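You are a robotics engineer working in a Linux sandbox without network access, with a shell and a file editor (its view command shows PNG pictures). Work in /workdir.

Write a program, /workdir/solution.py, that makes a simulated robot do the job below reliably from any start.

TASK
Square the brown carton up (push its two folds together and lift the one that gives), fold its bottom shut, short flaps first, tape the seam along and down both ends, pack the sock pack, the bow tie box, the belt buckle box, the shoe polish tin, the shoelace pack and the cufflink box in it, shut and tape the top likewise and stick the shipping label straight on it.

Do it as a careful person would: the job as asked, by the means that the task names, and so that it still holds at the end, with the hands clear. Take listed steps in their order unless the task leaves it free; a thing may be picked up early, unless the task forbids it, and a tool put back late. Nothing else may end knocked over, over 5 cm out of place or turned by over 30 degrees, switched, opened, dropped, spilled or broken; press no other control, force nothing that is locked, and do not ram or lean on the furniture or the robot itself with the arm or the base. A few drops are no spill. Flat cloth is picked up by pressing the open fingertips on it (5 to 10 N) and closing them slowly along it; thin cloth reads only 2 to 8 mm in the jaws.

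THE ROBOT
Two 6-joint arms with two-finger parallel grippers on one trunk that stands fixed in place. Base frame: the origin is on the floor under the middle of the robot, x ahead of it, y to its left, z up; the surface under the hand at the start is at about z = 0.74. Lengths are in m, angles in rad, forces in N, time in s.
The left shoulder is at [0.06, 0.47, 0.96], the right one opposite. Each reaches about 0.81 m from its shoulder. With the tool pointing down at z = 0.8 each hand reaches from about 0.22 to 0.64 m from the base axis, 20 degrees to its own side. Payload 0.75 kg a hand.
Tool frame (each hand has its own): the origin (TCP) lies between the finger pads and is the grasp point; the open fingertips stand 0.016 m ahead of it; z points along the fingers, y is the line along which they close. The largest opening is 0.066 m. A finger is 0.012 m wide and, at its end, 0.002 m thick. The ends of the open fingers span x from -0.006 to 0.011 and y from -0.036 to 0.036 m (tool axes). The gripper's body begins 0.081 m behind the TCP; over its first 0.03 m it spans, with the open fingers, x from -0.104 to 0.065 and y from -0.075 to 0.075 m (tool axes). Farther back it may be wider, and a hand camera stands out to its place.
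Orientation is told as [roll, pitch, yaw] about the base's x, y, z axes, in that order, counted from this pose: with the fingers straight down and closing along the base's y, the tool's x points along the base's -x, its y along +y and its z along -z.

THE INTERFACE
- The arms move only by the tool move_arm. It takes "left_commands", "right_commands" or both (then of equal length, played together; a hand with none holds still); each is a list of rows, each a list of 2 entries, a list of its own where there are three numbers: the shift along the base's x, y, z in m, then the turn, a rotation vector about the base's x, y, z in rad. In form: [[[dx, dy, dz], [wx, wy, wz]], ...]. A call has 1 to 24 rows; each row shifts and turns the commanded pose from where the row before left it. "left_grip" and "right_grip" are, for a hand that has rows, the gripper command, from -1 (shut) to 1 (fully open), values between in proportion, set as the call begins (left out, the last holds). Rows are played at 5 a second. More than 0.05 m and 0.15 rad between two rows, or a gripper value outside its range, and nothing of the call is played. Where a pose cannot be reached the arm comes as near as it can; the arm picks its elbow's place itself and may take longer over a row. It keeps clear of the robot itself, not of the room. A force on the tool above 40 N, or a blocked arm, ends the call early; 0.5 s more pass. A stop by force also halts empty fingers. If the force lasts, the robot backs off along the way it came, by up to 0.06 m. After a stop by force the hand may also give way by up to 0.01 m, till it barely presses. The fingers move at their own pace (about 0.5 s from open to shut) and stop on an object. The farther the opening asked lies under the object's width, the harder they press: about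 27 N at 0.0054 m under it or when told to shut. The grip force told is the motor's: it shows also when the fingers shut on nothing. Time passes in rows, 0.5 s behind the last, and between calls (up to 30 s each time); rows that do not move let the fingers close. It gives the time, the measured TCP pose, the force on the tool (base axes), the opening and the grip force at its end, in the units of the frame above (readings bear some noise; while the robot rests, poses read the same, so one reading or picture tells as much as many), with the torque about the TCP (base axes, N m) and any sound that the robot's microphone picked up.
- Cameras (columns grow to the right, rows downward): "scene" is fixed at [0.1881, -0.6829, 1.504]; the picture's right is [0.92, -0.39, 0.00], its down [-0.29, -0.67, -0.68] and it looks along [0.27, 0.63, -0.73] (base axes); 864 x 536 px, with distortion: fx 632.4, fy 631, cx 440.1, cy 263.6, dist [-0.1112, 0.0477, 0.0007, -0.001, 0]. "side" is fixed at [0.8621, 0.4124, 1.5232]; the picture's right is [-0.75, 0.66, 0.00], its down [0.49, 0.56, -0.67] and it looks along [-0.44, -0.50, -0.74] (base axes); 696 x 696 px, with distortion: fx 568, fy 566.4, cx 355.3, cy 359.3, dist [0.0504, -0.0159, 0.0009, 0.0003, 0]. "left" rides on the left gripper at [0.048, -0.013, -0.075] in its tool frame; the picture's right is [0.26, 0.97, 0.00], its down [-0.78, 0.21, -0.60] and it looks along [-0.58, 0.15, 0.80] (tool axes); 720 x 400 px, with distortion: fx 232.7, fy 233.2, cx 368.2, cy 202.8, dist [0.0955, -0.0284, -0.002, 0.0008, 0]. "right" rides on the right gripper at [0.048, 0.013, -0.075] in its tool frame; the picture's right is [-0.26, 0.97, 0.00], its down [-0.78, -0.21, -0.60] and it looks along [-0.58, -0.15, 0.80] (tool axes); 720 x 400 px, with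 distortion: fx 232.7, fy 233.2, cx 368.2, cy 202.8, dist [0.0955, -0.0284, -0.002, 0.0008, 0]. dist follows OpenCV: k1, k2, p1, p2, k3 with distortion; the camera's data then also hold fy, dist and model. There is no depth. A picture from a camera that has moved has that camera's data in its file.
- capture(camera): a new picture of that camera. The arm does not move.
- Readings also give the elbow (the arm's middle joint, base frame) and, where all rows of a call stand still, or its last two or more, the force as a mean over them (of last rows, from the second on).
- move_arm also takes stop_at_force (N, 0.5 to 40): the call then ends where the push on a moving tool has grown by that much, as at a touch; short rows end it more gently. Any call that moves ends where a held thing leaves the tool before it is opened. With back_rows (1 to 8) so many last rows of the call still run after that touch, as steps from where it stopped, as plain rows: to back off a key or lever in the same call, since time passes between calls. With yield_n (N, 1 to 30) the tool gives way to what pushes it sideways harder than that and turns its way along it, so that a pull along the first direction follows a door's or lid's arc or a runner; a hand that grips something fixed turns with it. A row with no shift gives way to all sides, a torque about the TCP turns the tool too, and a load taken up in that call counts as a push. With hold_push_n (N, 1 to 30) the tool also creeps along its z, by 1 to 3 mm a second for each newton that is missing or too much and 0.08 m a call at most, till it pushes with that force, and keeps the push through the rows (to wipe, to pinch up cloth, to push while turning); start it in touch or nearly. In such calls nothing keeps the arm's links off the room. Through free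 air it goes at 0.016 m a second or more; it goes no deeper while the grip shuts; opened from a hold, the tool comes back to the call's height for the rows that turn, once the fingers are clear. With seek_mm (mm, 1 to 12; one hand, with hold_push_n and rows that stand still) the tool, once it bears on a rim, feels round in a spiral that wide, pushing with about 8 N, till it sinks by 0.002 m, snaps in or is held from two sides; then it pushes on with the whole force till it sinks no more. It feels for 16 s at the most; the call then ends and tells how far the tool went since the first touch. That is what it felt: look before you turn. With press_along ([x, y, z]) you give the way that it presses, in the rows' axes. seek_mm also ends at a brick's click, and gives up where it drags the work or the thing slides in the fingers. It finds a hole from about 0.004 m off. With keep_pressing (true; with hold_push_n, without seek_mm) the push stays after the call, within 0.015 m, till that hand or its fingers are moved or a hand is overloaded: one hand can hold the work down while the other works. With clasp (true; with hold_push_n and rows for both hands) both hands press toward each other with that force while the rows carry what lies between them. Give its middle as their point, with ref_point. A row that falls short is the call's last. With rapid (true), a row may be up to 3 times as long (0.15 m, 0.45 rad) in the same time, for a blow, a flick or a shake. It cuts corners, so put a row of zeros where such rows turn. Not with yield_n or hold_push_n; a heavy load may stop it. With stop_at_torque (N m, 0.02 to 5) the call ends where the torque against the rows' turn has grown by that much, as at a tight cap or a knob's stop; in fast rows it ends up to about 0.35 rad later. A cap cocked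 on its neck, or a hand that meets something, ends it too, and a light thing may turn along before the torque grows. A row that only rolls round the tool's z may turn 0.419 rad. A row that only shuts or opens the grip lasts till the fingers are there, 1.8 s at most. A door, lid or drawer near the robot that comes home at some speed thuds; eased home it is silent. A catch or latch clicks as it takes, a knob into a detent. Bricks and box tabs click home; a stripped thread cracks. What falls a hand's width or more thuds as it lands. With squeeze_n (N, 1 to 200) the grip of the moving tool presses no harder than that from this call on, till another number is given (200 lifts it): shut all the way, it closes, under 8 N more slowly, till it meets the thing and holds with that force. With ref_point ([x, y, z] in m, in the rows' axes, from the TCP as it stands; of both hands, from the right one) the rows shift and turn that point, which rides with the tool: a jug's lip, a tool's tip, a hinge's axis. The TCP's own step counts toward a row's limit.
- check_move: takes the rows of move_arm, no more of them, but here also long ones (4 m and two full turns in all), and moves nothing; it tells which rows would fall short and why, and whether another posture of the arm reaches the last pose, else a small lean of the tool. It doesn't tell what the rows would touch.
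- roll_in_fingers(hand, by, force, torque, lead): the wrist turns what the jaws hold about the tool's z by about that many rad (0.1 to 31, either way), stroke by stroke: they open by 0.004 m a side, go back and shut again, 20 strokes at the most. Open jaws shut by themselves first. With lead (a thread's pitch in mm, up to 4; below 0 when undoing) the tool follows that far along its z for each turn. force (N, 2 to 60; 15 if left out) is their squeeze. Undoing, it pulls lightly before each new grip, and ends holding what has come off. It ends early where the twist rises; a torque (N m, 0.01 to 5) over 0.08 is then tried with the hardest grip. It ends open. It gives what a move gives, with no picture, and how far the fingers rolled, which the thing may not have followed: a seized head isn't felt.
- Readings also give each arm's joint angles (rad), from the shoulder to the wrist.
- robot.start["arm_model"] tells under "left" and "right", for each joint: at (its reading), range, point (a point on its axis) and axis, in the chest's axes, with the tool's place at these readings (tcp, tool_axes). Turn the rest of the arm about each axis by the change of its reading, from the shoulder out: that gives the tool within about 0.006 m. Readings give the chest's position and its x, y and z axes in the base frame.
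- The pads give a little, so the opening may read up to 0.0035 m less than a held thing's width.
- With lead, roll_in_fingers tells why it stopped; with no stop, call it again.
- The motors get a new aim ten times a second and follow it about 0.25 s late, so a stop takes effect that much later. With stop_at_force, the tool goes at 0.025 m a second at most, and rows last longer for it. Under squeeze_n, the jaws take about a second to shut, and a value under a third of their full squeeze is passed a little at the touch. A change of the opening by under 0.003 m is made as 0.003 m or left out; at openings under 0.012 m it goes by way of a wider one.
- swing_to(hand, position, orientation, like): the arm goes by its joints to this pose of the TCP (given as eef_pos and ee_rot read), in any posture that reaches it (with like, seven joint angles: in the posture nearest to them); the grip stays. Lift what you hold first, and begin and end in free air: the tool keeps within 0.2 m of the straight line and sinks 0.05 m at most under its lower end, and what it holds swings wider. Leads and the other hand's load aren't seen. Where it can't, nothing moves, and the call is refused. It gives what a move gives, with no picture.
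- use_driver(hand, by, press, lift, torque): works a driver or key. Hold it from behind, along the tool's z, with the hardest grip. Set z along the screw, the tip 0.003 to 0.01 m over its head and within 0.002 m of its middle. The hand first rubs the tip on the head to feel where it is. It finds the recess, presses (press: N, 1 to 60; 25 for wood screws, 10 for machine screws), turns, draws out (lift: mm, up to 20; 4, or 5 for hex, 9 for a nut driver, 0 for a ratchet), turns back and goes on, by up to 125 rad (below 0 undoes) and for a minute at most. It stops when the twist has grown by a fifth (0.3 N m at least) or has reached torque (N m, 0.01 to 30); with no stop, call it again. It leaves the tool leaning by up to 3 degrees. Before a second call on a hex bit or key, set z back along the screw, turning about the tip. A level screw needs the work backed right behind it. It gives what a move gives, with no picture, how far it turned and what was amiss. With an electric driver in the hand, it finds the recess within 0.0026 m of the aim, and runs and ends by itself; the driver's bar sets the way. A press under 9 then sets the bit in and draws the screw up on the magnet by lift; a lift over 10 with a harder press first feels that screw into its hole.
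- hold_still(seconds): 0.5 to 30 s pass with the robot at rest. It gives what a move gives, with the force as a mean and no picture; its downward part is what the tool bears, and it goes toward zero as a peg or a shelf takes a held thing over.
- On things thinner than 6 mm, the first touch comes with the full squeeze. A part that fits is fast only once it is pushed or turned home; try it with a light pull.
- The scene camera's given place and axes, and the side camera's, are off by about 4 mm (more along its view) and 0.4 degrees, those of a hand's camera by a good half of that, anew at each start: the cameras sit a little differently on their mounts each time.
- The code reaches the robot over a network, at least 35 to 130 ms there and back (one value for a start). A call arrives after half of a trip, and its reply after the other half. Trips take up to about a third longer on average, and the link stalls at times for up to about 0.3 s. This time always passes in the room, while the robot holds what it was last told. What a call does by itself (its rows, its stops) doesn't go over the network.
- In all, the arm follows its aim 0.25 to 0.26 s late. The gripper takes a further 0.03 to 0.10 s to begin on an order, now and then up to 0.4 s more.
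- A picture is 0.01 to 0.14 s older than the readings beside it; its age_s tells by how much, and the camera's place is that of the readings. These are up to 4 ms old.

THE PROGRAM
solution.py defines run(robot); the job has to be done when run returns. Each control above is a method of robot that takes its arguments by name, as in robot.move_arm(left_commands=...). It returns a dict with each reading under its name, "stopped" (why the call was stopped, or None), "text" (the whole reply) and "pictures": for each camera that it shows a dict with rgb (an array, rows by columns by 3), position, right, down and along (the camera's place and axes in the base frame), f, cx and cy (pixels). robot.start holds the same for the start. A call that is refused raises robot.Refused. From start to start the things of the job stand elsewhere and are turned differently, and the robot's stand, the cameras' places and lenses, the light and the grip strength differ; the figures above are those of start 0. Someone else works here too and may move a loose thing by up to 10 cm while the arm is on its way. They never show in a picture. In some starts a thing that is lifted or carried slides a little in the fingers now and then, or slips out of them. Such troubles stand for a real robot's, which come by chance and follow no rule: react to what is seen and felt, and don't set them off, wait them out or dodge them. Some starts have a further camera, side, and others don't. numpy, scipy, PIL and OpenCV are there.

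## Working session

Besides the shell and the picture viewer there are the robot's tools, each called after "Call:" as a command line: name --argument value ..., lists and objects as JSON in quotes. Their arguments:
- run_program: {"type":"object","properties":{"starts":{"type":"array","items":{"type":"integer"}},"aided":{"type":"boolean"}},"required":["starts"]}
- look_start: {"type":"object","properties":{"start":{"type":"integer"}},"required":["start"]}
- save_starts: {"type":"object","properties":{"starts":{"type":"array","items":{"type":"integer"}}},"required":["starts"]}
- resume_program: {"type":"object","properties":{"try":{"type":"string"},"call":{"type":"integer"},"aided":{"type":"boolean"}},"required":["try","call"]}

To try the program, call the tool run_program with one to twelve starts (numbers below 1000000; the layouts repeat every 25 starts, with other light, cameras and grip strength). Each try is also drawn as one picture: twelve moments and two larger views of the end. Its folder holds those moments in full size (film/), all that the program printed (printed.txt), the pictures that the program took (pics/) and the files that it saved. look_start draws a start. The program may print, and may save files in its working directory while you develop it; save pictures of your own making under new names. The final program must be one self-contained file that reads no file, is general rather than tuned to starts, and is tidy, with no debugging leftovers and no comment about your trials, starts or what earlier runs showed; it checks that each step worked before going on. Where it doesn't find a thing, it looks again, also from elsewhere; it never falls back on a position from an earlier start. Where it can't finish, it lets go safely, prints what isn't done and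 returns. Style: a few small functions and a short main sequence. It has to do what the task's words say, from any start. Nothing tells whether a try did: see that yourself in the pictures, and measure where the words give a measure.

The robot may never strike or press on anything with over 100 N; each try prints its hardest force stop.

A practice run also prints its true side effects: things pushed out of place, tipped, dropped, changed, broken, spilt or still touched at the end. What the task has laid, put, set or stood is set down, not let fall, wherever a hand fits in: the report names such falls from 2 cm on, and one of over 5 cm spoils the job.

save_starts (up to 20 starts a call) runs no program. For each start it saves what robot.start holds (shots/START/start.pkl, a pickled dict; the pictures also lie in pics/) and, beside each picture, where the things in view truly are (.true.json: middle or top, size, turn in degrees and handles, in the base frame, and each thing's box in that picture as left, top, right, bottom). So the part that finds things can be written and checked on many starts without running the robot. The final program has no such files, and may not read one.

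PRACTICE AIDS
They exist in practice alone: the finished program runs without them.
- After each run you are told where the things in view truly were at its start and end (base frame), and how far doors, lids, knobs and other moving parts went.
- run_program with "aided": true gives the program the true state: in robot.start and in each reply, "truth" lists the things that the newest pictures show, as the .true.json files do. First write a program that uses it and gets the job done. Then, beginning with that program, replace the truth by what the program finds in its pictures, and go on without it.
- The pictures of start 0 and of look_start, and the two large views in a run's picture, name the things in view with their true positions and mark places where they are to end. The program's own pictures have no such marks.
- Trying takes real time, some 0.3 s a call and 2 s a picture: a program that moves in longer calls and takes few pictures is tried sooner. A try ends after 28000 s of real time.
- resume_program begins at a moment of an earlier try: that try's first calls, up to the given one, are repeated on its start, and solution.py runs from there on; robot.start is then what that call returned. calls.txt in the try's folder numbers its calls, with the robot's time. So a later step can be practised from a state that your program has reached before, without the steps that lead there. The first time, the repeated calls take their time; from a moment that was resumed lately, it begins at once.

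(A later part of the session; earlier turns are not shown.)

```bash
cd /workdir; ls dev; wc -l dev/*.py; cat dev/mk.sh; cat dev/kin.py dev/cam.py
```

```text
a1.py
a10.py
a11.py
a12.py
a13.py
a14.py
a15.py
a16.py
a2.py
a3.py
a4.py
a5.py
a6.py
a7.py
a8.py
a9.py
arm.py
base.py
box.py
cam.py
cl.py
dry.py
e1.py
e10.py
e11.py
e12.py
e13.py
e14.py
e15.py
e16.py
e17.py
e2.py
e3.py
e4.py
e5.py
e6.py
e7.py
e8.py
e9.py
f1.py
f2.py
fl.py
gun.py
gun_old.py
guns.pkl
kin.py
lg
ls
mk.sh
mont.py
o.py
plan.py
pv.py
see.py
t.py
tv.py
vis.py
   26 dev/a1.py
    7 dev/a10.py
   20 dev/a11.py
   19 dev/a12.py
    8 dev/a13.py
    6 dev/a14.py
   20 dev/a15.py
   11 dev/a16.py
   11 dev/a2.py
   15 dev/a3.py
   26 dev/a4.py
   11 dev/a5.py
   11 dev/a6.py
   25 dev/a7.py
   11 dev/a8.py
   26 dev/a9.py
  154 dev/arm.py
   81 dev/base.py
   77 dev/box.py
   20 dev/cam.py
   18 dev/cl.py
   15 dev/dry.py
   10 dev/e1.py
   11 dev/e10.py
   13 dev/e11.py
   16 dev/e12.py
   13 dev/e13.py
   16 dev/e14.py
    9 dev/e15.py
   10 dev/e16.py
    8 dev/e17.py
   23 dev/e2.py
   10 dev/e3.py
   14 dev/e4.py
   26 dev/e5.py
   14 dev/e6.py
   11 dev/e7.py
    9 dev/e8.py
   17 dev/e9.py
    9 dev/f1.py
    8 dev/f2.py
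    9 dev/fl.py
   62 dev/gun.py
   17 dev/gun_old.py
   40 dev/kin.py
   25 dev/mont.py
   33 dev/o.py
   62 dev/plan.py
   14 dev/pv.py
   54 dev/see.py
    4 dev/t.py
    6 dev/tv.py
   86 dev/vis.py
 1277 total
#!/bin/bash
cd /workdir; cat dev/kin.py dev/cam.py dev/vis.py dev/arm.py dev/plan.py dev/base.py "$@" > solution.py; python3 -m py_compile solution.py
import numpy as np
from scipy.spatial.transform import Rotation as Rot
DOWN=np.diag([-1.,1,-1])
SIDE={'left':-1,'right':1}
LO=np.array([-3.054,-1.815,0.035,-3.054,-1.833,-3.054]); HI=np.array([3.054,1.222,3.107,3.054,2.199,3.054])
UPPER=np.array([0.05955,0,0.3]); FORE=0.3; WRIST=0.1997
FLANGE=np.array([[0,0,1.],[0,1,0],[-1,0,0]])
def rx(a): c,s=np.cos(a),np.sin(a); return np.array([[1,0,0],[0,c,-s],[0,s,c]])
def ry(a): c,s=np.cos(a),np.sin(a); return np.array([[c,0,s],[0,1,0],[-s,0,c]])
def rz(a): c,s=np.cos(a),np.sin(a); return np.array([[c,-s,0],[s,c,0],[0,0,1]])
def rv(w): return Rot.from_rotvec(w).as_matrix()
def logr(R): return Rot.from_matrix(R).as_rotvec()
def unit(v): v=np.asarray(v,float); return v/np.linalg.norm(v)
def shoulder(h): return np.array([0.06,-0.47*SIDE[h],0.96])
def chain(h,q):
    s=SIDE[h]; p0=shoulder(h)
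    A=rz(s*q[0]); B=A@ry(q[1]); e=p0+B@UPPER
    C=B@ry(q[2]-np.pi/2); w=e+C[:,0]*FORE
    D=C@rx(s*q[3]); E=D@ry(q[4]); F=E@rx(s*q[5])
    pts=[p0,p0,e,w,w,w]; ax=[s*A[:,2],A[:,1],B[:,1],s*C[:,0],D[:,1],s*E[:,0]]
    return w+F[:,0]*WRIST, F@FLANGE, np.array(pts), np.array(ax)
def fk(h,q): return chain(h,q)[:2]
def ik(h,p,R,near):
    s=SIDE[h]; w=p-R[:,2]*WRIST-shoulder(h)
    yaw=np.arctan2(w[1],w[0]); r=np.hypot(w[0],w[1]); d=np.hypot(r,w[2]); L=np.linalg.norm(UPPER)
    if d>L+FORE-1e-4: return None
    a=np.arccos((L*L+d*d-FORE**2)/(2*L*d)); b=np.arccos((L*L+FORE**2-d*d)/(2*L*FORE))
    off=np.arctan2(UPPER[0],UPPER[2])
    q1=np.pi/2-np.arctan2(w[2],r)-a-off; q2=np.pi-b+off
    M=(rz(yaw)@ry(q1+q2-np.pi/2)).T@R@FLANGE.T
    best=None
    for g in (1,-1):
        q4=g*np.arccos(np.clip(M[0,0],-1,1)); q3=np.arctan2(g*M[1,0],-g*M[2,0]); q5=np.arctan2(g*M[0,1],g*M[0,2])
        q=np.array([s*yaw,q1,q2,s*q3,q4,s*q5])
        if best is None or np.abs(q-near).sum()<np.abs(best-near).sum(): best=q
    return best
def joints(r,h): return np.delete(np.array(r[h+'_joint angles']),2)
def pose(r,h): return np.array(r[h+'_eef_pos']), Rot.from_euler('xyz',r[h+'_ee_rot']).as_matrix()@DOWN
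def tool(z,y):
    z=unit(z); y=unit(y-z*np.dot(y,z)); return np.column_stack([np.cross(y,z),y,z])
import cv2
def Kmat(c): return np.array([[c['f'],0,c['cx']],[0,c.get('fy',c['f']),c['cy']],[0,0,1.]])
def caxes(c):
    U,_,V=np.linalg.svd(np.column_stack([c['right'],c['down'],c['along']])); return U@V
def project(c,P):
    X=(np.atleast_2d(P)-np.array(c['position']))@caxes(c)
    x,y=X[:,0]/X[:,2],X[:,1]/X[:,2]; k1,k2,p1,p2,k3=c.get('dist',[0]*5); r=x*x+y*y; g=1+k1*r+k2*r*r+k3*r**3
    return np.column_stack([c['f']*(x*g+2*p1*x*y+p2*(r+2*x*x))+c['cx'],c.get('fy',c['f'])*(y*g+p1*(r+2*y*y)+2*p2*x*y)+c['cy']])
def rays(c,uv):
    n=cv2.undistortPointsIter(np.array(uv,float).reshape(-1,1,2),Kmat(c),np.array(c.get('dist',[0]*5),float),None,None,(3,30,1e-8)).reshape(-1,2)
    return np.column_stack([n,np.ones(len(n))])@caxes(c).T
def onplane(c,uv,z):
    d=rays(c,uv); o=np.array(c['position']); return o+d*((z-o[2])/d[:,2:3])
def loadpic(f):
    import json
    c=json.load(open(f[:-4]+'.json')); c['rgb']=cv2.imread(f)[:,:,::-1].copy(); return c
def ortho(c,x0,x1,y0,y1,z,res=0.001):
    xs=np.arange(x1,x0,-res); ys=np.arange(y1,y0,-res); X,Y=np.meshgrid(xs,ys,indexing='ij')
    uv=project(c,np.column_stack([X.ravel(),Y.ravel(),np.full(X.size,z)])).astype(np.float32).reshape(X.shape+(2,))
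    return cv2.remap(c['rgb'],uv[...,0],uv[...,1],cv2.INTER_CUBIC)
```

```bash
cd /workdir; cat dev/arm.py
```

```text
FRICTION=np.array([5.,13,10,5,3,7])*1e-3; GIVE=np.array([12.5,6,4,13,7,20])*1e-3
MOST_BIAS=GIVE*[5,6,4,1.5,2,0.5]
class Unreachable(Exception): pass
class Arm:
    push=np.zeros(3); pushed=np.zeros(3); lever=np.zeros(3); give=np.zeros(3); grip=1; held=np.zeros((0,4))
    def __init__(s,name,r):
        s.name=name; s.q=joints(r,name); s.way=np.zeros(6); s.bias=np.zeros(6); s.cal=np.zeros(18); s.sent=(pose(r,name)[0]+[0,0,0.008],DOWN); s.load=None
    def true(s,q=None,cal=None):
        c=s.cal if cal is None else cal; p,R=fk(s.name,(s.q if q is None else q)+c[:6]); o=shoulder(s.name); B=rv(c[9:12])
        return o+B@(p-o)+c[6:9],B@R
    def solve(s,P,near=None):
        c=s.cal; o=shoulder(s.name); B=rv(c[9:12]).T; q=ik(s.name,o+B@(P[0]-c[6:9]-o),B@P[1],(s.q if near is None else near)+c[:6])
        if q is None: raise Unreachable(f'{s.name} {P[0]}')
        q=q-c[:6]
        if (q<LO+0.03).any() or (q>HI-0.03).any() or q[2]<0.5: raise Unreachable(f'{s.name} {P[0]} {q}')
        return q
    def follow(s,P,q0):
        try:
            q=s.solve(P,q0)
            if np.abs(q-q0).max()<0.3: return q
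        except Unreachable:
            if abs(q0[4])>0.3: raise
        q=q0.copy()
        for _ in range(6):
            p,R=s.true(q); _,_,pts,ax=chain(s.name,q+s.cal[:6]); J=np.vstack([np.cross(ax,p-pts).T*1000,ax.T*60,np.eye(6)*3])
            q=np.clip(q+np.linalg.lstsq(J,np.concatenate([(P[0]-p)*1000,logr(P[1]@R.T)*60,(q0-q)*3]),rcond=None)[0],LO+0.03,HI-0.03)
        p,R=s.true(q)
        if np.linalg.norm(p-P[0])>0.002 or np.linalg.norm(logr(P[1]@R.T))>0.06: raise Unreachable(f'{s.name} {P[0]} {q}')
        return q
    def track(s,poses,step=0.03,turn=0.1,q=None):
        q=s.q if q is None else q; a=s.true(q); out=[]
        for b in poses:
            d=b[0]-a[0]; t=logr(b[1]@a[1].T); n=int(max(np.linalg.norm(d)/step,np.linalg.norm(t)/turn))+1
            for k in range(1,n+1): q=s.follow((a[0]+d*k/n,rv(t*k/n)@a[1]),q); out.append(q)
            a=b
        return out
    def sweep(s,q,start=None):
        a=s.q if start is None else start; n=int(np.abs(q-a).max()/0.1)+1
        return [a+(q-a)*k/n for k in range(1,n+1)]
    def sag(s,q):
        p,R,pts,ax=chain(s.name,q); tau=lambda P: np.cross(P-pts,[0,0,-1.]).__mul__(ax).sum(1)
        out=tau(p-0.1*R[:,2])*[0,0.055,0.0,0.16,0.12,0]
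        if s.load is not None: out+=tau(p+R@s.load[0])*s.load[1]*GIVE
        return out
    def aim(s,q,part=1):
        d=q-s.q; s.way=np.clip(s.way+d/0.002,-1,1); s.q=q; p,R,pts,ax=chain(s.name,q); F=np.array(s.pushed)*(1-part)+np.array(s.push)*part
        if part==1: s.pushed=s.push
        return fk(s.name,np.clip(q+FRICTION*s.way-s.sag(q)+s.bias+GIVE*(np.cross(ax,p+R@s.lever-pts)@F),LO+0.005,HI-0.005))
    def relax(s): s.push=s.give=np.zeros(3); s.bias=np.zeros(6)
    def felt(s,r):
        """The force that the hand puts on things, from how far the joints lag behind their aim."""
        q=s.read(r); p,R,pts,ax=chain(s.name,q); lag=ik(s.name,*s.sent,q)-q+s.sag(q)-FRICTION*s.way
        return np.linalg.lstsq(np.cross(ax,p+R@s.lever-pts)*(GIVE/FRICTION)[:,None],lag/FRICTION,rcond=None)[0]
    def read(s,r): return ik(s.name,*pose(r,s.name),joints(r,s.name))
class Rig:
    def __init__(s,robot):
        s.robot=robot; s.r=robot.start; s.L=Arm('left',s.r); s.R=Arm('right',s.r); s.arms={'left':s.L,'right':s.R}; s.fixed={n:np.zeros(6) for n in ('scene','side') if n in s.r['pictures']}
    def other(s,a): return s.L if a is s.R else s.R
    def call(s,name,**kw):
        for h,a in s.arms.items(): a.grip=kw.get(h+'_grip',a.grip)
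        r=getattr(s.robot,name)(**kw)
        if 'clock' in r: s.r=r
        return r
    def play(s,left=None,right=None,**kw):
        paths={a:list(p) for a,p in ((s.L,left),(s.R,right)) if p is not None}; n=max(len(p) for p in paths.values()); rows={a:[] for a in paths}
        for k in range(n):
            goal={a:a.aim(p[min(k,len(p)-1)],(k+1)/n) for a,p in paths.items()}
            delta={a:(g[0]-a.sent[0],logr(g[1]@a.sent[1].T)) for a,g in goal.items()}
            m=int(max(max(np.linalg.norm(d)/0.049,np.linalg.norm(t)/0.148) for d,t in delta.values()))+1
            for a,(d,t) in delta.items(): rows[a]+=[[(d/m).tolist(),(t/m).tolist()]]*m; a.sent=goal[a]
        for k in range(0,len(rows[a]),24):
            r=s.call('move_arm',**{a.name+'_commands':v[k:k+24] for a,v in rows.items()},**kw)
            if r['stopped'] or 'out of reach' in r['text']:
                for a in paths: a.sent=pose(r,a.name); a.q=a.read(r); a.way[:]=0; a.push=a.pushed=np.zeros(3)
                return False
        return True
    def go(s,left=None,right=None,step=0.03,turn=0.1,**kw):
        t={a.name:a.track(p if isinstance(p,list) else [p],step,turn) for a,p in ((s.L,left),(s.R,right)) if p is not None}
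        return s.play(**t,**kw)
    def settle(s,*arms,tol=0.002,tries=3):
        for _ in range(tries):
            todo={}
            for a in arms:
                q=a.read(s.r); e=a.q-q; (p,R),(p2,R2)=a.true(),a.true(q)
                if np.linalg.norm(p-p2)<tol and np.linalg.norm(logr(R@R2.T))<tol*5: continue
                big=np.abs(e)>0.0015; a.bias+=np.clip(e,-0.03,0.03)*big; a.way=np.where(big,np.where(a.way*e<0,0.7*np.sign(e),a.way),a.way); todo[a.name]=[a.q]
            if not todo: return
            s.play(**todo)
    def servo(s,**ways):
        """Go through lists of steps (pose, push, normal), a call each, making up for what the soft joints have lagged.
        Along a normal the hand keeps its push instead and finds its own place."""
        for steps in zip(*ways.values()):
            steps={s.arms[h]:step for h,step in zip(ways,steps)}
            for a,step in steps.items(): a.push=step[1]
            if not s.go(**{a.name:(P[0]+a.give,P[1]) for a,(P,*_) in steps.items()},step=0.012): return False
            for a,(P,_,*normal) in steps.items():
                q=a.read(s.r); p,R=a.true(q)
                for n in normal: a.give=np.clip(a.give+n*(n@(p-P[0]-a.give+(R-P[1])@a.lever)),-0.02,0.02); a.q=a.follow((P[0]+a.give,P[1]),a.q)
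                e=a.q-q; a.bias=np.clip(a.bias+0.7*e*(np.abs(e)>0.0015),-MOST_BIAS,MOST_BIAS)
        return True
    def swing(s,a,q):
        g=a.aim(q); e=Rot.from_matrix(g[1]@DOWN.T).as_euler('xyz')
        s.call('swing_to',hand=a.name,position=g[0].tolist(),orientation=e.tolist(),like=np.insert(q,2,0).tolist()); a.sent=g
    def slew(s,a,goal):
        """Straight joint move; rows can't pass through the stretched wrist, so the arm swings there."""
        path=a.sweep(goal)
        while path:
            bent=lambda q:abs(q[4])>0.3; n=next((k for k,q in enumerate(path) if not bent(q)),len(path))
            if n and bent(a.q):
                if not s.play(**{a.name:path[:n]}): return False
            else:
                n=min(next((k+1 for k,q in enumerate(path) if bent(q)),len(path)),10); s.swing(a,path[n-1])
            path=path[n:]
        return True
    def at(s,a): return a.true(a.read(s.r))
    def shoot(s,name):
        c=dict(s.call('capture',camera=name)['pictures'][name],name=name)
        if name in SIDE: c['q']=s.arms[name].read(s.r); c['read']=pose(s.r,name)
        return c
    def camera(s,c,cal=None):
        if c['name'] in SIDE:
            a=s.arms[c['name']]; cal=a.cal if cal is None else cal; p,R=a.true(c['q'],cal); p0,R0=c['read']; o=R0.T@(np.array(c['position'])-p0)+cal[12:15]
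            A=R@rv(cal[15:18])@R0.T@caxes(c); return dict(c,position=p+R@o,right=A[:,0],down=A[:,1],along=A[:,2])
        cal=s.fixed[c['name']] if cal is None else cal
        return moved(c,rv(cal[3:]),cal[:3],np.array(c['position']))
    def look(s,name): return s.camera(s.shoot(name))
HAND_CAM={'left':np.array([0.048,-0.013,-0.075]),'right':np.array([0.048,0.013,-0.075])}
def view_pose(h,target,eye,roll):
    """tool pose whose camera, at eye, has target a little above the fingers"""
    look=unit(target-eye); s=unit(np.cross([0,0,1.],(target-shoulder(h))*[1,1,0])); R=tool(look,s)@rz(roll)@ry(0.5)
    return eye-R@HAND_CAM[h],R
PARK={'left':np.array([-0.1,-0.35,1.9,0,1.4,0]),'right':np.array([-0.1,-0.35,1.9,0,1.4,0])}
ARM_SIGMA=np.array([.015,.015,.015,.05,.05,.04]+[.008]*3+[.008]*3+[.002]*3+[.004]*3); FIXED_SIGMA=np.array([.005]*3+[.006]*3)
def flat_boxes(x): return carton_boxes(np.array([x[0],x[1],TABLE+BOARD]),rz(x[2]),np.radians(2.2))
def calibrate(rig,flat):
    mid=np.array([flat[0],flat[1],TABLE])+rz(flat[2])@[0,-0.085,0]; shots=[]
    for a in (rig.R,rig.L):
        u=unit((mid-shoulder(a.name))*[1,1,0]); v=np.cross([0,0,1.],u); far=np.linalg.norm((mid-shoulder(a.name))[:2])
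        for back,side,up,roll in [(0.10,0,0.33,0),(0.12,0.1,0.28,1.3),(0.22,0.12,0.24,0.3),(0.22,-0.12,0.24,-0.3),(0.12,-0.1,0.28,-1.3),(0.0,0,0.27,-2.2),(0.26,0,0.22,0)]:
            for extra in (0,0.04,0.08,0.12,0.16,0.2,0.25,0.3):
                try:
                    eye=mid-u*(back+extra)+v*side+[0,0,up]; eye[0]=min(eye[0],0.52); P=view_pose(a.name,mid,eye,roll); q=a.solve(P,np.array([0,0,1.5,0,1,0]))
                    if q[2]>0.8: break
                except Unreachable: q=None
            if q is None: continue
            rig.play(**{a.name:a.sweep(q)}); shots.append(rig.shoot(a.name))
        rig.play(**{a.name:a.sweep(PARK[a.name])})
    shots+=[rig.shoot(n) for n in rig.fixed]
    part={'left':slice(3,21),'right':slice(21,39),'scene':slice(39,45),'side':slice(45,51)}; sigma=np.concatenate([[.02,.02,.05],ARM_SIGMA,ARM_SIGMA,FIXED_SIGMA,FIXED_SIGMA])
    x,inl,n,sd=fit(np.concatenate([flat,np.zeros(48)]),sigma,flat_boxes,[(card_map(c),lambda x,c=c:rig.camera(c,x[part[c['name']]])) for c in shots],(35,20,8,4,3))
    for h in SIDE: rig.arms[h].cal=x[part[h]]
    for k in rig.fixed: rig.fixed[k]=x[part[k]]
    log('calib',x[:3],inl,n,'\n',np.round(x[3:21]*1000),'\n',np.round(x[21:39]*1000),'\n',np.round(x[39:]*1000))
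    return x[:3]
```

```bash
cd /workdir; cat dev/plan.py dev/base.py dev/box.py
```

```text
FINGER=np.array([[.002,.002,.012,.005],[.001,.005,-.002,.010],[0,.008,-.02,.016],[.012,.011,-.043,.016],[-.012,.011,-.043,.016],[0,.01,-.065,.021]])
PALM=np.array([[0,y,-.086,.023] for y in (-.058,-.03,0,.03,.058)]+[[0,0,-.115,.04],[0,.03,-.115,.028],[0,-.03,-.115,.028],[0,0,-.16,.035],[0,0,-.2,.042],[-.094,0,-.112,.033],[-.055,0,-.125,.02],[.055,0,-.08,.016],[.04,0,-.095,.016]])
def block(lo,hi): lo,hi=np.array(lo,float),np.array(hi,float); return (lo+hi)/2,np.eye(3),(hi-lo)/2
ROOM=[block([-1,-2,0],[2,2,.82]),block([.69,-2,0],[2,2,1.06]),block([-.5,-.62,0],[.16,.62,.83])]
def body(arm,q):
    """Spheres (x, y, z, radius) that cover the arm, its hand and what the hand holds."""
    p,R,pts,_=chain(arm.name,q+arm.cal[:6]); f=FINGER+[0,0.0165*(arm.grip+1),0,0]; hand=np.vstack([f,f*[1,-1,1,1],PALM,arm.held])
    s=np.linspace(0,1,7)[:-1,None]; links=np.vstack([pts[2]+(pts[3]-pts[2])*s,pts[2]+(pts[0]-pts[2])*s[1:4]])
    return np.vstack([np.column_stack([p+hand[:,:3]@R.T,hand[:,3]]),np.column_stack([links,np.full(len(links),.042)])])
def stack(boxes): return tuple(np.array([b[k] for b in boxes]) for k in range(3))
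def gaps(spheres,boxes):
    m,M,h=boxes; d=np.abs(np.einsum('sbi,bij->sbj',spheres[:,None,:3]-m,M))-h
    return np.linalg.norm(np.maximum(d,0),axis=2)+np.minimum(d.max(2),0)-spheres[:,3:]
def apart(a,b): return (np.linalg.norm(a[:,None,:3]-b[None,:,:3],axis=2)-a[:,3:]-b[:,3]).min()
def route(arm,goal,other,boxes,margin=0.025,start=None):
    """Corners of a joint path to goal that keeps clear of the boxes and of the other arm."""
    start=arm.q if start is None else start; boxes=stack(ROOM+boxes); them=body(other,other.q); rng=np.random.default_rng(0)
    def room(q): s=body(arm,q); return np.append(gaps(s,boxes).min(0),apart(s,them)-0.015)
    ends=[(q,room(q)) for q in (start,goal)]
    def free(q):
        need=np.minimum.reduce([np.minimum(margin,r-0.004+0.03*np.abs(q-e).max()) for e,r in ends])
        return (room(q)>=need).all()
    def clear(a,b):
        n=int(np.abs((b-a)*[1,1,1,.5,.6,.35]).max()/0.035)+1
        return all(free(a+(b-a)*k/n) for k in sorted(range(1,n+1),key=lambda k:-(k&-k)))
    way=[start,goal]
    if not clear(start,goal):
        trees=[[(start,None)],[(goal,None)]]; way=None
        for k in range(1500):
            A,B=trees[k%2],trees[1-k%2]; q=start+(goal-start)*rng.random()+rng.normal(size=6)*[.3,.35,.3,.5,.5,.5]*(1+k/300)+[0,-.25,0,0,0,0]
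            q=np.clip(q,LO+[1.6,.7,.55,.05,.05,.05],HI-[1,.05,.3,.05,.05,.05]); a=min(A,key=lambda n:np.abs(n[0]-q).sum())
            q=a[0]+(q-a[0])*min(1,rng.uniform(0.15,1.5)/np.abs(q-a[0]).max())
            if not clear(a[0],q): continue
            A.append((q,a)); b=min(B,key=lambda n:np.abs(n[0]-q).sum())
            if clear(q,b[0]):
                back=lambda n:[n[0]]+(back(n[1]) if n[1] else []); way=(back(A[-1])[::-1]+back(b))[::1-2*(k%2)]; break
        if way is None: raise Unreachable(f'no free way for the {arm.name} arm')
        for _ in range(2):
            way=[q for a,b in zip(way,way[1:]) for q in (a,(a+b)/2)]+[goal]; i=0
            while i<len(way)-2:
                j=next(j for j in range(len(way)-1,i,-1) if j==i+1 or clear(way[i],way[j])); way=way[:i+1]+way[j:]; i+=1
    return way[1:]
BRANCHES=np.array([[0,0,1.5,0,1,0],[0,0,1.5,0,-1,0],[0,0,1.5,2,1,-2],[0,0,1.5,-2,1,2],[0,0,1.5,2,-1,-2],[0,0,1.5,-2,-1,2],[0,0,1.5,2,1,2],[0,0,1.5,-2,1,-2]])
def posture(arm,poses):
    """Joints for the first pose from which all the poses can be followed, and the whole joint path."""
    best=None; seen=[]; err=None
    for near in BRANCHES:
        try:
            q=arm.solve(poses[0],near)
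            if any(np.abs(q-o).max()<0.01 for o in seen): continue
            seen.append(q); t=np.array([q]+arm.track(poses[1:],q=q))
        except Unreachable as e: err=e; continue
        c=np.abs(np.diff(t,axis=0)).sum()+0.3*np.abs(q-arm.q).sum()+0.5*np.abs(t[:,3]).max()
        if best is None or c<best[0]: best=(c,t)
    if best is None: raise err
    return best[1]
def travel(rig,arm,poses,boxes,**kw):
    """Bring an arm through free air to the first of the poses (or to given joints)."""
    goal=poses if isinstance(poses,np.ndarray) else posture(arm,poses)[0]
    arm.relax()
    if kw: rig.play(**{arm.name:[arm.q]*3},**kw)
    return all(rig.slew(arm,q) for q in route(arm,goal,rig.other(arm),boxes))
import sys, os, pickle, json, glob, time
LOG=open('log.txt','w')
def log(*a):
    print(*a,file=LOG); LOG.flush()
np.set_printoptions(precision=4,suppress=True,linewidth=200)
TRUTH={}; NOW={}; COUNT=[0]; REC=[]
_call=Rig.call
def _logged(s,name,**kw):
    COUNT[0]+=1; r=_call(s,name,**kw)
    NOW.clear()
    for t in r.get('truth',[]): TRUTH[t['name']]=t; NOW[t['name']]=t
    if name=='capture': log(COUNT[0],'capture',kw['camera']); return r
    REC.append((COUNT[0],name,{h:(a.q.copy(),a.way.copy(),a.bias.copy(),a.sent,a.read(r) if 'clock' in r else None,a.load,r.get(h+'_force'),r.get(h+'_moment')) for h,a in s.arms.items()}))
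    for h,a in s.arms.items():
        if h+'_commands' in kw or kw.get('hand')==h:
            q=a.read(r)
            if q is None: q=joints(r,h)
            p,R=a.true(q); p0,R0=a.true()
            try: f=np.round(a.felt(r),1)
            except Exception: f=None
            log(COUNT[0],h[0],'at',np.round(p,3),'err',np.round((p-p0)*1000).astype(int),'felt',f,'rot',np.round(logr(R@R0.T)*1000).astype(int),'w',r[h+'_width'],'q',np.round(q,2),'F',r[h+'_force'])
    extra=[l for l in r['text'].split('\n') if not l.startswith(('left_','right_','chest','clock','left joints allow','right joints allow','stops so far'))]
    if extra: log('   !!',extra)
    return r
Rig.call=_logged
def state(tag=''):
    f=lambda *ns:' '.join(('%g'%NOW['brown carton '+n]['now'] if 'brown carton '+n in NOW else '.') for n in ns); c=NOW.get('brown carton'); g=NOW.get('blue tape gun')
    W=('front','left','back','right')
    log('  ##',COUNT[0],tag,c and (c['centre'],c['yaw'],c['tilt']),'inside',NOW.get('brown carton inside',{}).get('top'),'| wall',f('right wall','left wall'),'| bot',f(*[w+' bottom flap' for w in W]),'| top',f(*[w+' top flap' for w in W]),'| gun',g and (g['centre'],g['yaw'],g['tilt'],g.get('handles')))
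def snap(rig,tag='',cams=('scene','side')):
    seen={}
    for c in cams:
        if c in SIDE or c in rig.fixed: rig.shoot(c); seen.update(NOW)
    NOW.update(seen); state(tag)
def checkpoint(rig,tag,**data):
    robot=rig.robot; rig.robot=None; r=rig.r; rig.r={k:v for k,v in r.items() if k!='pictures'}
    data={k:(('OBJ',type(v).__name__,v.__dict__) if type(v).__name__ in ('Carton','Gun') else v) for k,v in data.items()}
    pickle.dump((COUNT[0],{k:(v.__dict__ if isinstance(v,Arm) else v) for k,v in rig.__dict__.items() if k!='arms'},data,TRUTH),open(f'ck_{tag}.pkl','wb')); rig.robot=robot; rig.r=r
    pickle.dump(REC,open('rec.pkl','wb')); log('CHECKPOINT',tag,COUNT[0])
def restore(robot,run,tag):
    f=sorted(glob.glob(f'/workdir/runs/{run}*/ck_{tag}.pkl'))[0]; n,d,data,T=pickle.load(open(f,'rb')); COUNT[0]=n; TRUTH.update(T)
    rig=Rig.__new__(Rig); rig.__dict__.update(d); rig.robot=robot
    for k in 'LR': a=Arm.__new__(Arm); a.__dict__.update(d[k]); setattr(rig,k,a)
    rig.arms={'left':rig.L,'right':rig.R}
    for k,v in data.items():
        if isinstance(v,tuple) and len(v)==3 and isinstance(v[0],str) and v[0]=='OBJ': o=globals()[v[1]].__new__(globals()[v[1]]); o.__dict__.update(v[2]); data[k]=o
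    return rig,data
rad=np.radians; deg=np.degrees
def tip(P,R,y=0): return (np.array(P,float)-R@[0.002,y,0.016],R)
def up(P,z): return (P[0]+[0,0,z],P[1])
def branch(a,poses):
    best=None
    for near in ([0,0,1.5,0,1,0],[0,0,1.5,0,-1,0],[0,0,1.5,2,1,-2],[0,0,1.5,-2,1,2],[0,0,1.5,2,-1,-2],[0,0,1.5,-2,-1,2]):
        try: q=a.solve(poses[0],np.array(near,float)); t=np.array([q]+a.track(poses[1:],q=q))
        except Unreachable as e: err=e; continue
        c=np.abs(np.diff(t,axis=0)).sum()+0.3*np.abs(q-a.q).sum()
        if best is None or c<best[0]: best=(c,q)
    if best is None: raise err
    return best[1]
def clutter():
    out=[]
    for n,t in TRUTH.items():
        if 'carton' in n or 'centre' not in t or 'size' not in t or 'gun' in n or 'label' in n and 'feeder' not in n: continue
        out.append((np.array(t['centre']),rz(rad(t.get('yaw',0))),np.array(t['size'])/2))
    return out+[block([.68,-.5,.74],[1,.1,1.03]),block([.27,-.5,.74],[.61,-.36,.8])]
def true_place(rig,box,tag=''):
    """dev: carton place from the truth"""
    snap(rig,tag); c=NOW['brown carton']; g=lambda n:np.array(NOW['brown carton '+n]['centre'])
    w=NOW.get('brown carton inside'); m=np.array(w['top'][:2]); psi=rad((c['yaw']+90+60)%180-60)
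    if 'brown carton back wall' in NOW: m=(g('back wall')+c['centre'])[:2]/2
    log('  ## place',np.round(m,3),round(deg(psi),1),'was',np.round(box.place[:2],3),round(deg(box.place[2]),1)); box.place=np.array([*m,psi])
def restore_at(robot,run,tag,call):
    """dev: calibration from a checkpoint, arm state from the record of that call"""
    rig,data=restore(robot,run,tag); rec=pickle.load(open(sorted(glob.glob(f'/workdir/runs/{run}*/rec.pkl'))[0],'rb')); e=[r for r in rec if r[0]<=call][-1]; COUNT[0]=call
    for h,a in rig.arms.items(): a.q,a.way,a.bias,a.sent=e[2][h][:4]; a.load=e[2][h][5]; a.push=a.pushed=np.zeros(3)
    return rig,data
def lag(rig,tag=''):
    out=[]
    for h,a in rig.arms.items():
        q=a.read(rig.r); c=ik(h,*a.sent,q); out.append(np.round((c-q+a.sag(q))*1000).astype(int))
    log('  ## lag',tag,*out)
X,Y,Z=np.eye(3); rad=np.radians
BENCH=np.array([0.385,-0.07,rad(55)])
TIPS=np.array([[x,y,0.016] for x in (-0.004,0.007) for y in (-0.002,0.002)])
def up(P,z): return P[0]+Z*z,P[1]
def poke(P,n,M):
    """Pose in which the shut fingertips, turned as M, touch the point P of a face with the outward normal n."""
    c=M@[0.0015,0,0.016]; return P-c-n*((TIPS@M.T-c)@n).min(),M
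def attitude(spin,across,along):
    """Hand pointing down, spun by some degrees and slanted by two slopes."""
    return tool([across,along,-1],rz(rad(spin))@Y)
class Carton:
    """The standing carton. Its frame lies in the middle of the upper rim: x across the seam, y along it."""
    def __init__(s,place,legs):
        s.place=np.array(place,float); s.legs=legs; s.long=s.short=0; s.rim=TABLE+TALL+(FLAP+0.001 if legs else BOARD)
    def at(s,p,M=np.eye(3)):
        K=rz(s.place[2]); return np.array([*s.place[:2],s.rim])+K@p,K@M
    def boxes(s,place=None,corner=np.pi/2):
        x=s.place if place is None else place; R=rz(x[2])@ry(np.pi/2); middle=np.array([*x[:2],s.rim-TALL/2])
        return carton_boxes(middle-R@[0,-np.cos(corner),np.sin(corner)]*SHORT/2,R,corner,rad([s.long,s.short]*2),[0 if s.legs else np.pi/2]*4)
    def flap(s,out,angle,M,face=1):
        """Fingertip pose on the flap of the wall that faces `out`, and the way to push it."""
        f=rad(angle); n=face*(np.sin(f)*Z+np.cos(f)*out); hinge=out*[SHORT+BOARD,LONG+BOARD,0]/2-Z*0.004*abs(out[1])
        spot=hinge+np.interp(angle,[0,90,130],[0.064,0.052,0.045])*(np.cos(f)*Z-np.sin(f)*out)+n*BOARD/2
        return s.at(*poke(spot,n,M)),-rz(s.place[2])@n
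def raised(arm,P,height):
    """A pose above P, leant towards the shoulder if the arm needs that."""
    axis=unit(np.cross(P[0]-shoulder(arm.name),Z))
    for lean in np.arange(0,0.7,0.1):
        Q=P[0]+Z*height,rv(axis*lean)@P[1]
        if np.linalg.norm(Q[0]-Q[1][:,2]*WRIST-shoulder(arm.name))<0.58: break
    return Q
def flap_hand(box,kind,hand,angle,effort=0):
    """Pose and push of one hand while both bend a pair of flaps."""
    s=-SIDE[hand]; part=lambda *v:np.interp(angle,[0,90,160],v)
    if kind=='long': P,way=box.flap(s*X,angle,attitude(170,-0.7,-0.42) if s>0 else attitude(-10,0.55,0.3))
    else: P,way=box.flap(s*Y,angle,attitude(90,0,-part(0.45,0.25,-0.06)) if s>0 else attitude(-90,part(0.45,0.1,0),part(0.3,0.25,-0.04)))
    return P,way*effort*CREASE[kind]
CREASE={'long':5.5,'short':4.0}
def bend(rig,box,kind,angles,effort):
    """Both hands follow their flaps through the angles; effort is the share of the creases' force that they expect."""
    return rig.servo(**{h:[flap_hand(box,kind,h,a,e) for a,e in np.broadcast(angles,effort)] for h in SIDE})
def reach_flaps(rig,box,kind,first,last):
    for h,a in rig.arms.items():
        way=[flap_hand(box,kind,h,f)[0] for f in np.linspace(first,last,12)]
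        travel(rig,a,[raised(a,way[0],0.05)]+way,box.boxes(),**{h+'_grip':1 if (h,kind)==('left','short') else -1})
    rig.go(**{h:flap_hand(box,kind,h,first)[0] for h in SIDE},step=0.015)
def let_up(rig,box,kind,angles):
    rig.L.relax(); rig.R.relax()
    way={h:[flap_hand(box,kind,h,f)[0] for f in angles] for h in SIDE}
    rig.go(**{h:w+[raised(rig.arms[h],w[-1],0.06)] for h,w in way.items()},step=0.012)
def fold_short(rig,box):
    reach_flaps(rig,box,'short',-35,160); bend(rig,box,'short',[-22,-12,-4,4,12],[0,0,0,0.4,0.7]); snap(rig,'s12',['side'])
    bend(rig,box,'short',range(20,51,10),1); snap(rig,'s50',['side']);  bend(rig,box,'short',range(60,91,10),1); snap(rig,'s90',['side']); bend(rig,box,'short',range(100,161,10),1)
    snap(rig,'deep'); rig.call('hold_still',seconds=4); let_up(rig,box,'short',range(150,59,-15)); box.short=90
def fold_long(rig,box):
    reach_flaps(rig,box,'long',box.long-25,90); bend(rig,box,'long',box.long+np.array([-14,-5,5,15]),[0,0,0.3,0.6]); snap(rig,'l0',['side'])
    bend(rig,box,'long',range(5,46,10),np.linspace(0.7,1,5)); snap(rig,'l45',['side']); bend(rig,box,'long',[55,65,75,83,90],1.1)
    snap(rig,'long'); rig.call('hold_still',seconds=4); let_up(rig,box,'long',[75,60,45]); box.long=53
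def flap_pinch(box,angle=0,lift=0):
    """The right hand's pose that pinches the nearer long flap from above."""
    bent=ry(rad(angle)); return box.at(bent@Z*(0.055+lift)-X*(SHORT+BOARD)/2,bent@attitude(-90,0,0.35))
def set_up(rig,box):
    """Carry the open carton by a flap to where both hands can work on it, and bend its long flaps outward."""
    L,R=rig.L,rig.R; start=box.place.copy(); way=[]
    for part,lift in [(0,0.06),(0,0)]+[(k/6,0.012) for k in range(7)]+[(1,0)]:
        box.place=start+(BENCH-start)*part; way.append(flap_pinch(box,0,lift))
    box.place=start; ahead=way+[Carton(BENCH,box.legs) and flap_pinch(Carton(BENCH,box.legs),-40)]
    travel(rig,R,ahead,box.boxes(),right_grip=0); rig.go(right=way[1],step=0.015); rig.settle(R)
    rig.play(right=[R.q]*4,right_grip=-1); rig.go(right=way[2:],step=0.012); rig.settle(R); box.place=BENCH.copy()
    def inside(angle):
        (p,M),push=box.flap(X,angle,attitude(-90,-0.3,-0.5),-1); return (p-rz(box.place[2])@Y*0.01,M),push
    travel(rig,L,[raised(L,inside(35)[0],0.05)]+[inside(f)[0] for f in (35,0,-40)],box.boxes(),left_grip=-1); rig.go(left=[inside(35)[0],inside(15)[0]],step=0.012)
    angles=np.arange(0,-41,-8); force=np.interp(-angles,[0,12,40],[0,3,4.5])
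    rig.servo(left=[(inside(f)[0],inside(f)[1]*n) for f,n in zip(angles,force)],right=[(flap_pinch(box,f),-inside(0)[1]*n) for f,n in zip(angles,force)]); snap(rig,'bent')
    L.relax(); R.relax()
    rig.go(left=[inside(f)[0] for f in (-30,-20,0,15)],right=[flap_pinch(box,f) for f in (-32,-25,-21,-21)],step=0.015); box.long=-21
    rig.play(right=[R.q]*4,right_grip=0); rig.go(left=raised(L,L.true(),0.05),right=flap_pinch(box,-21,0.06))
```

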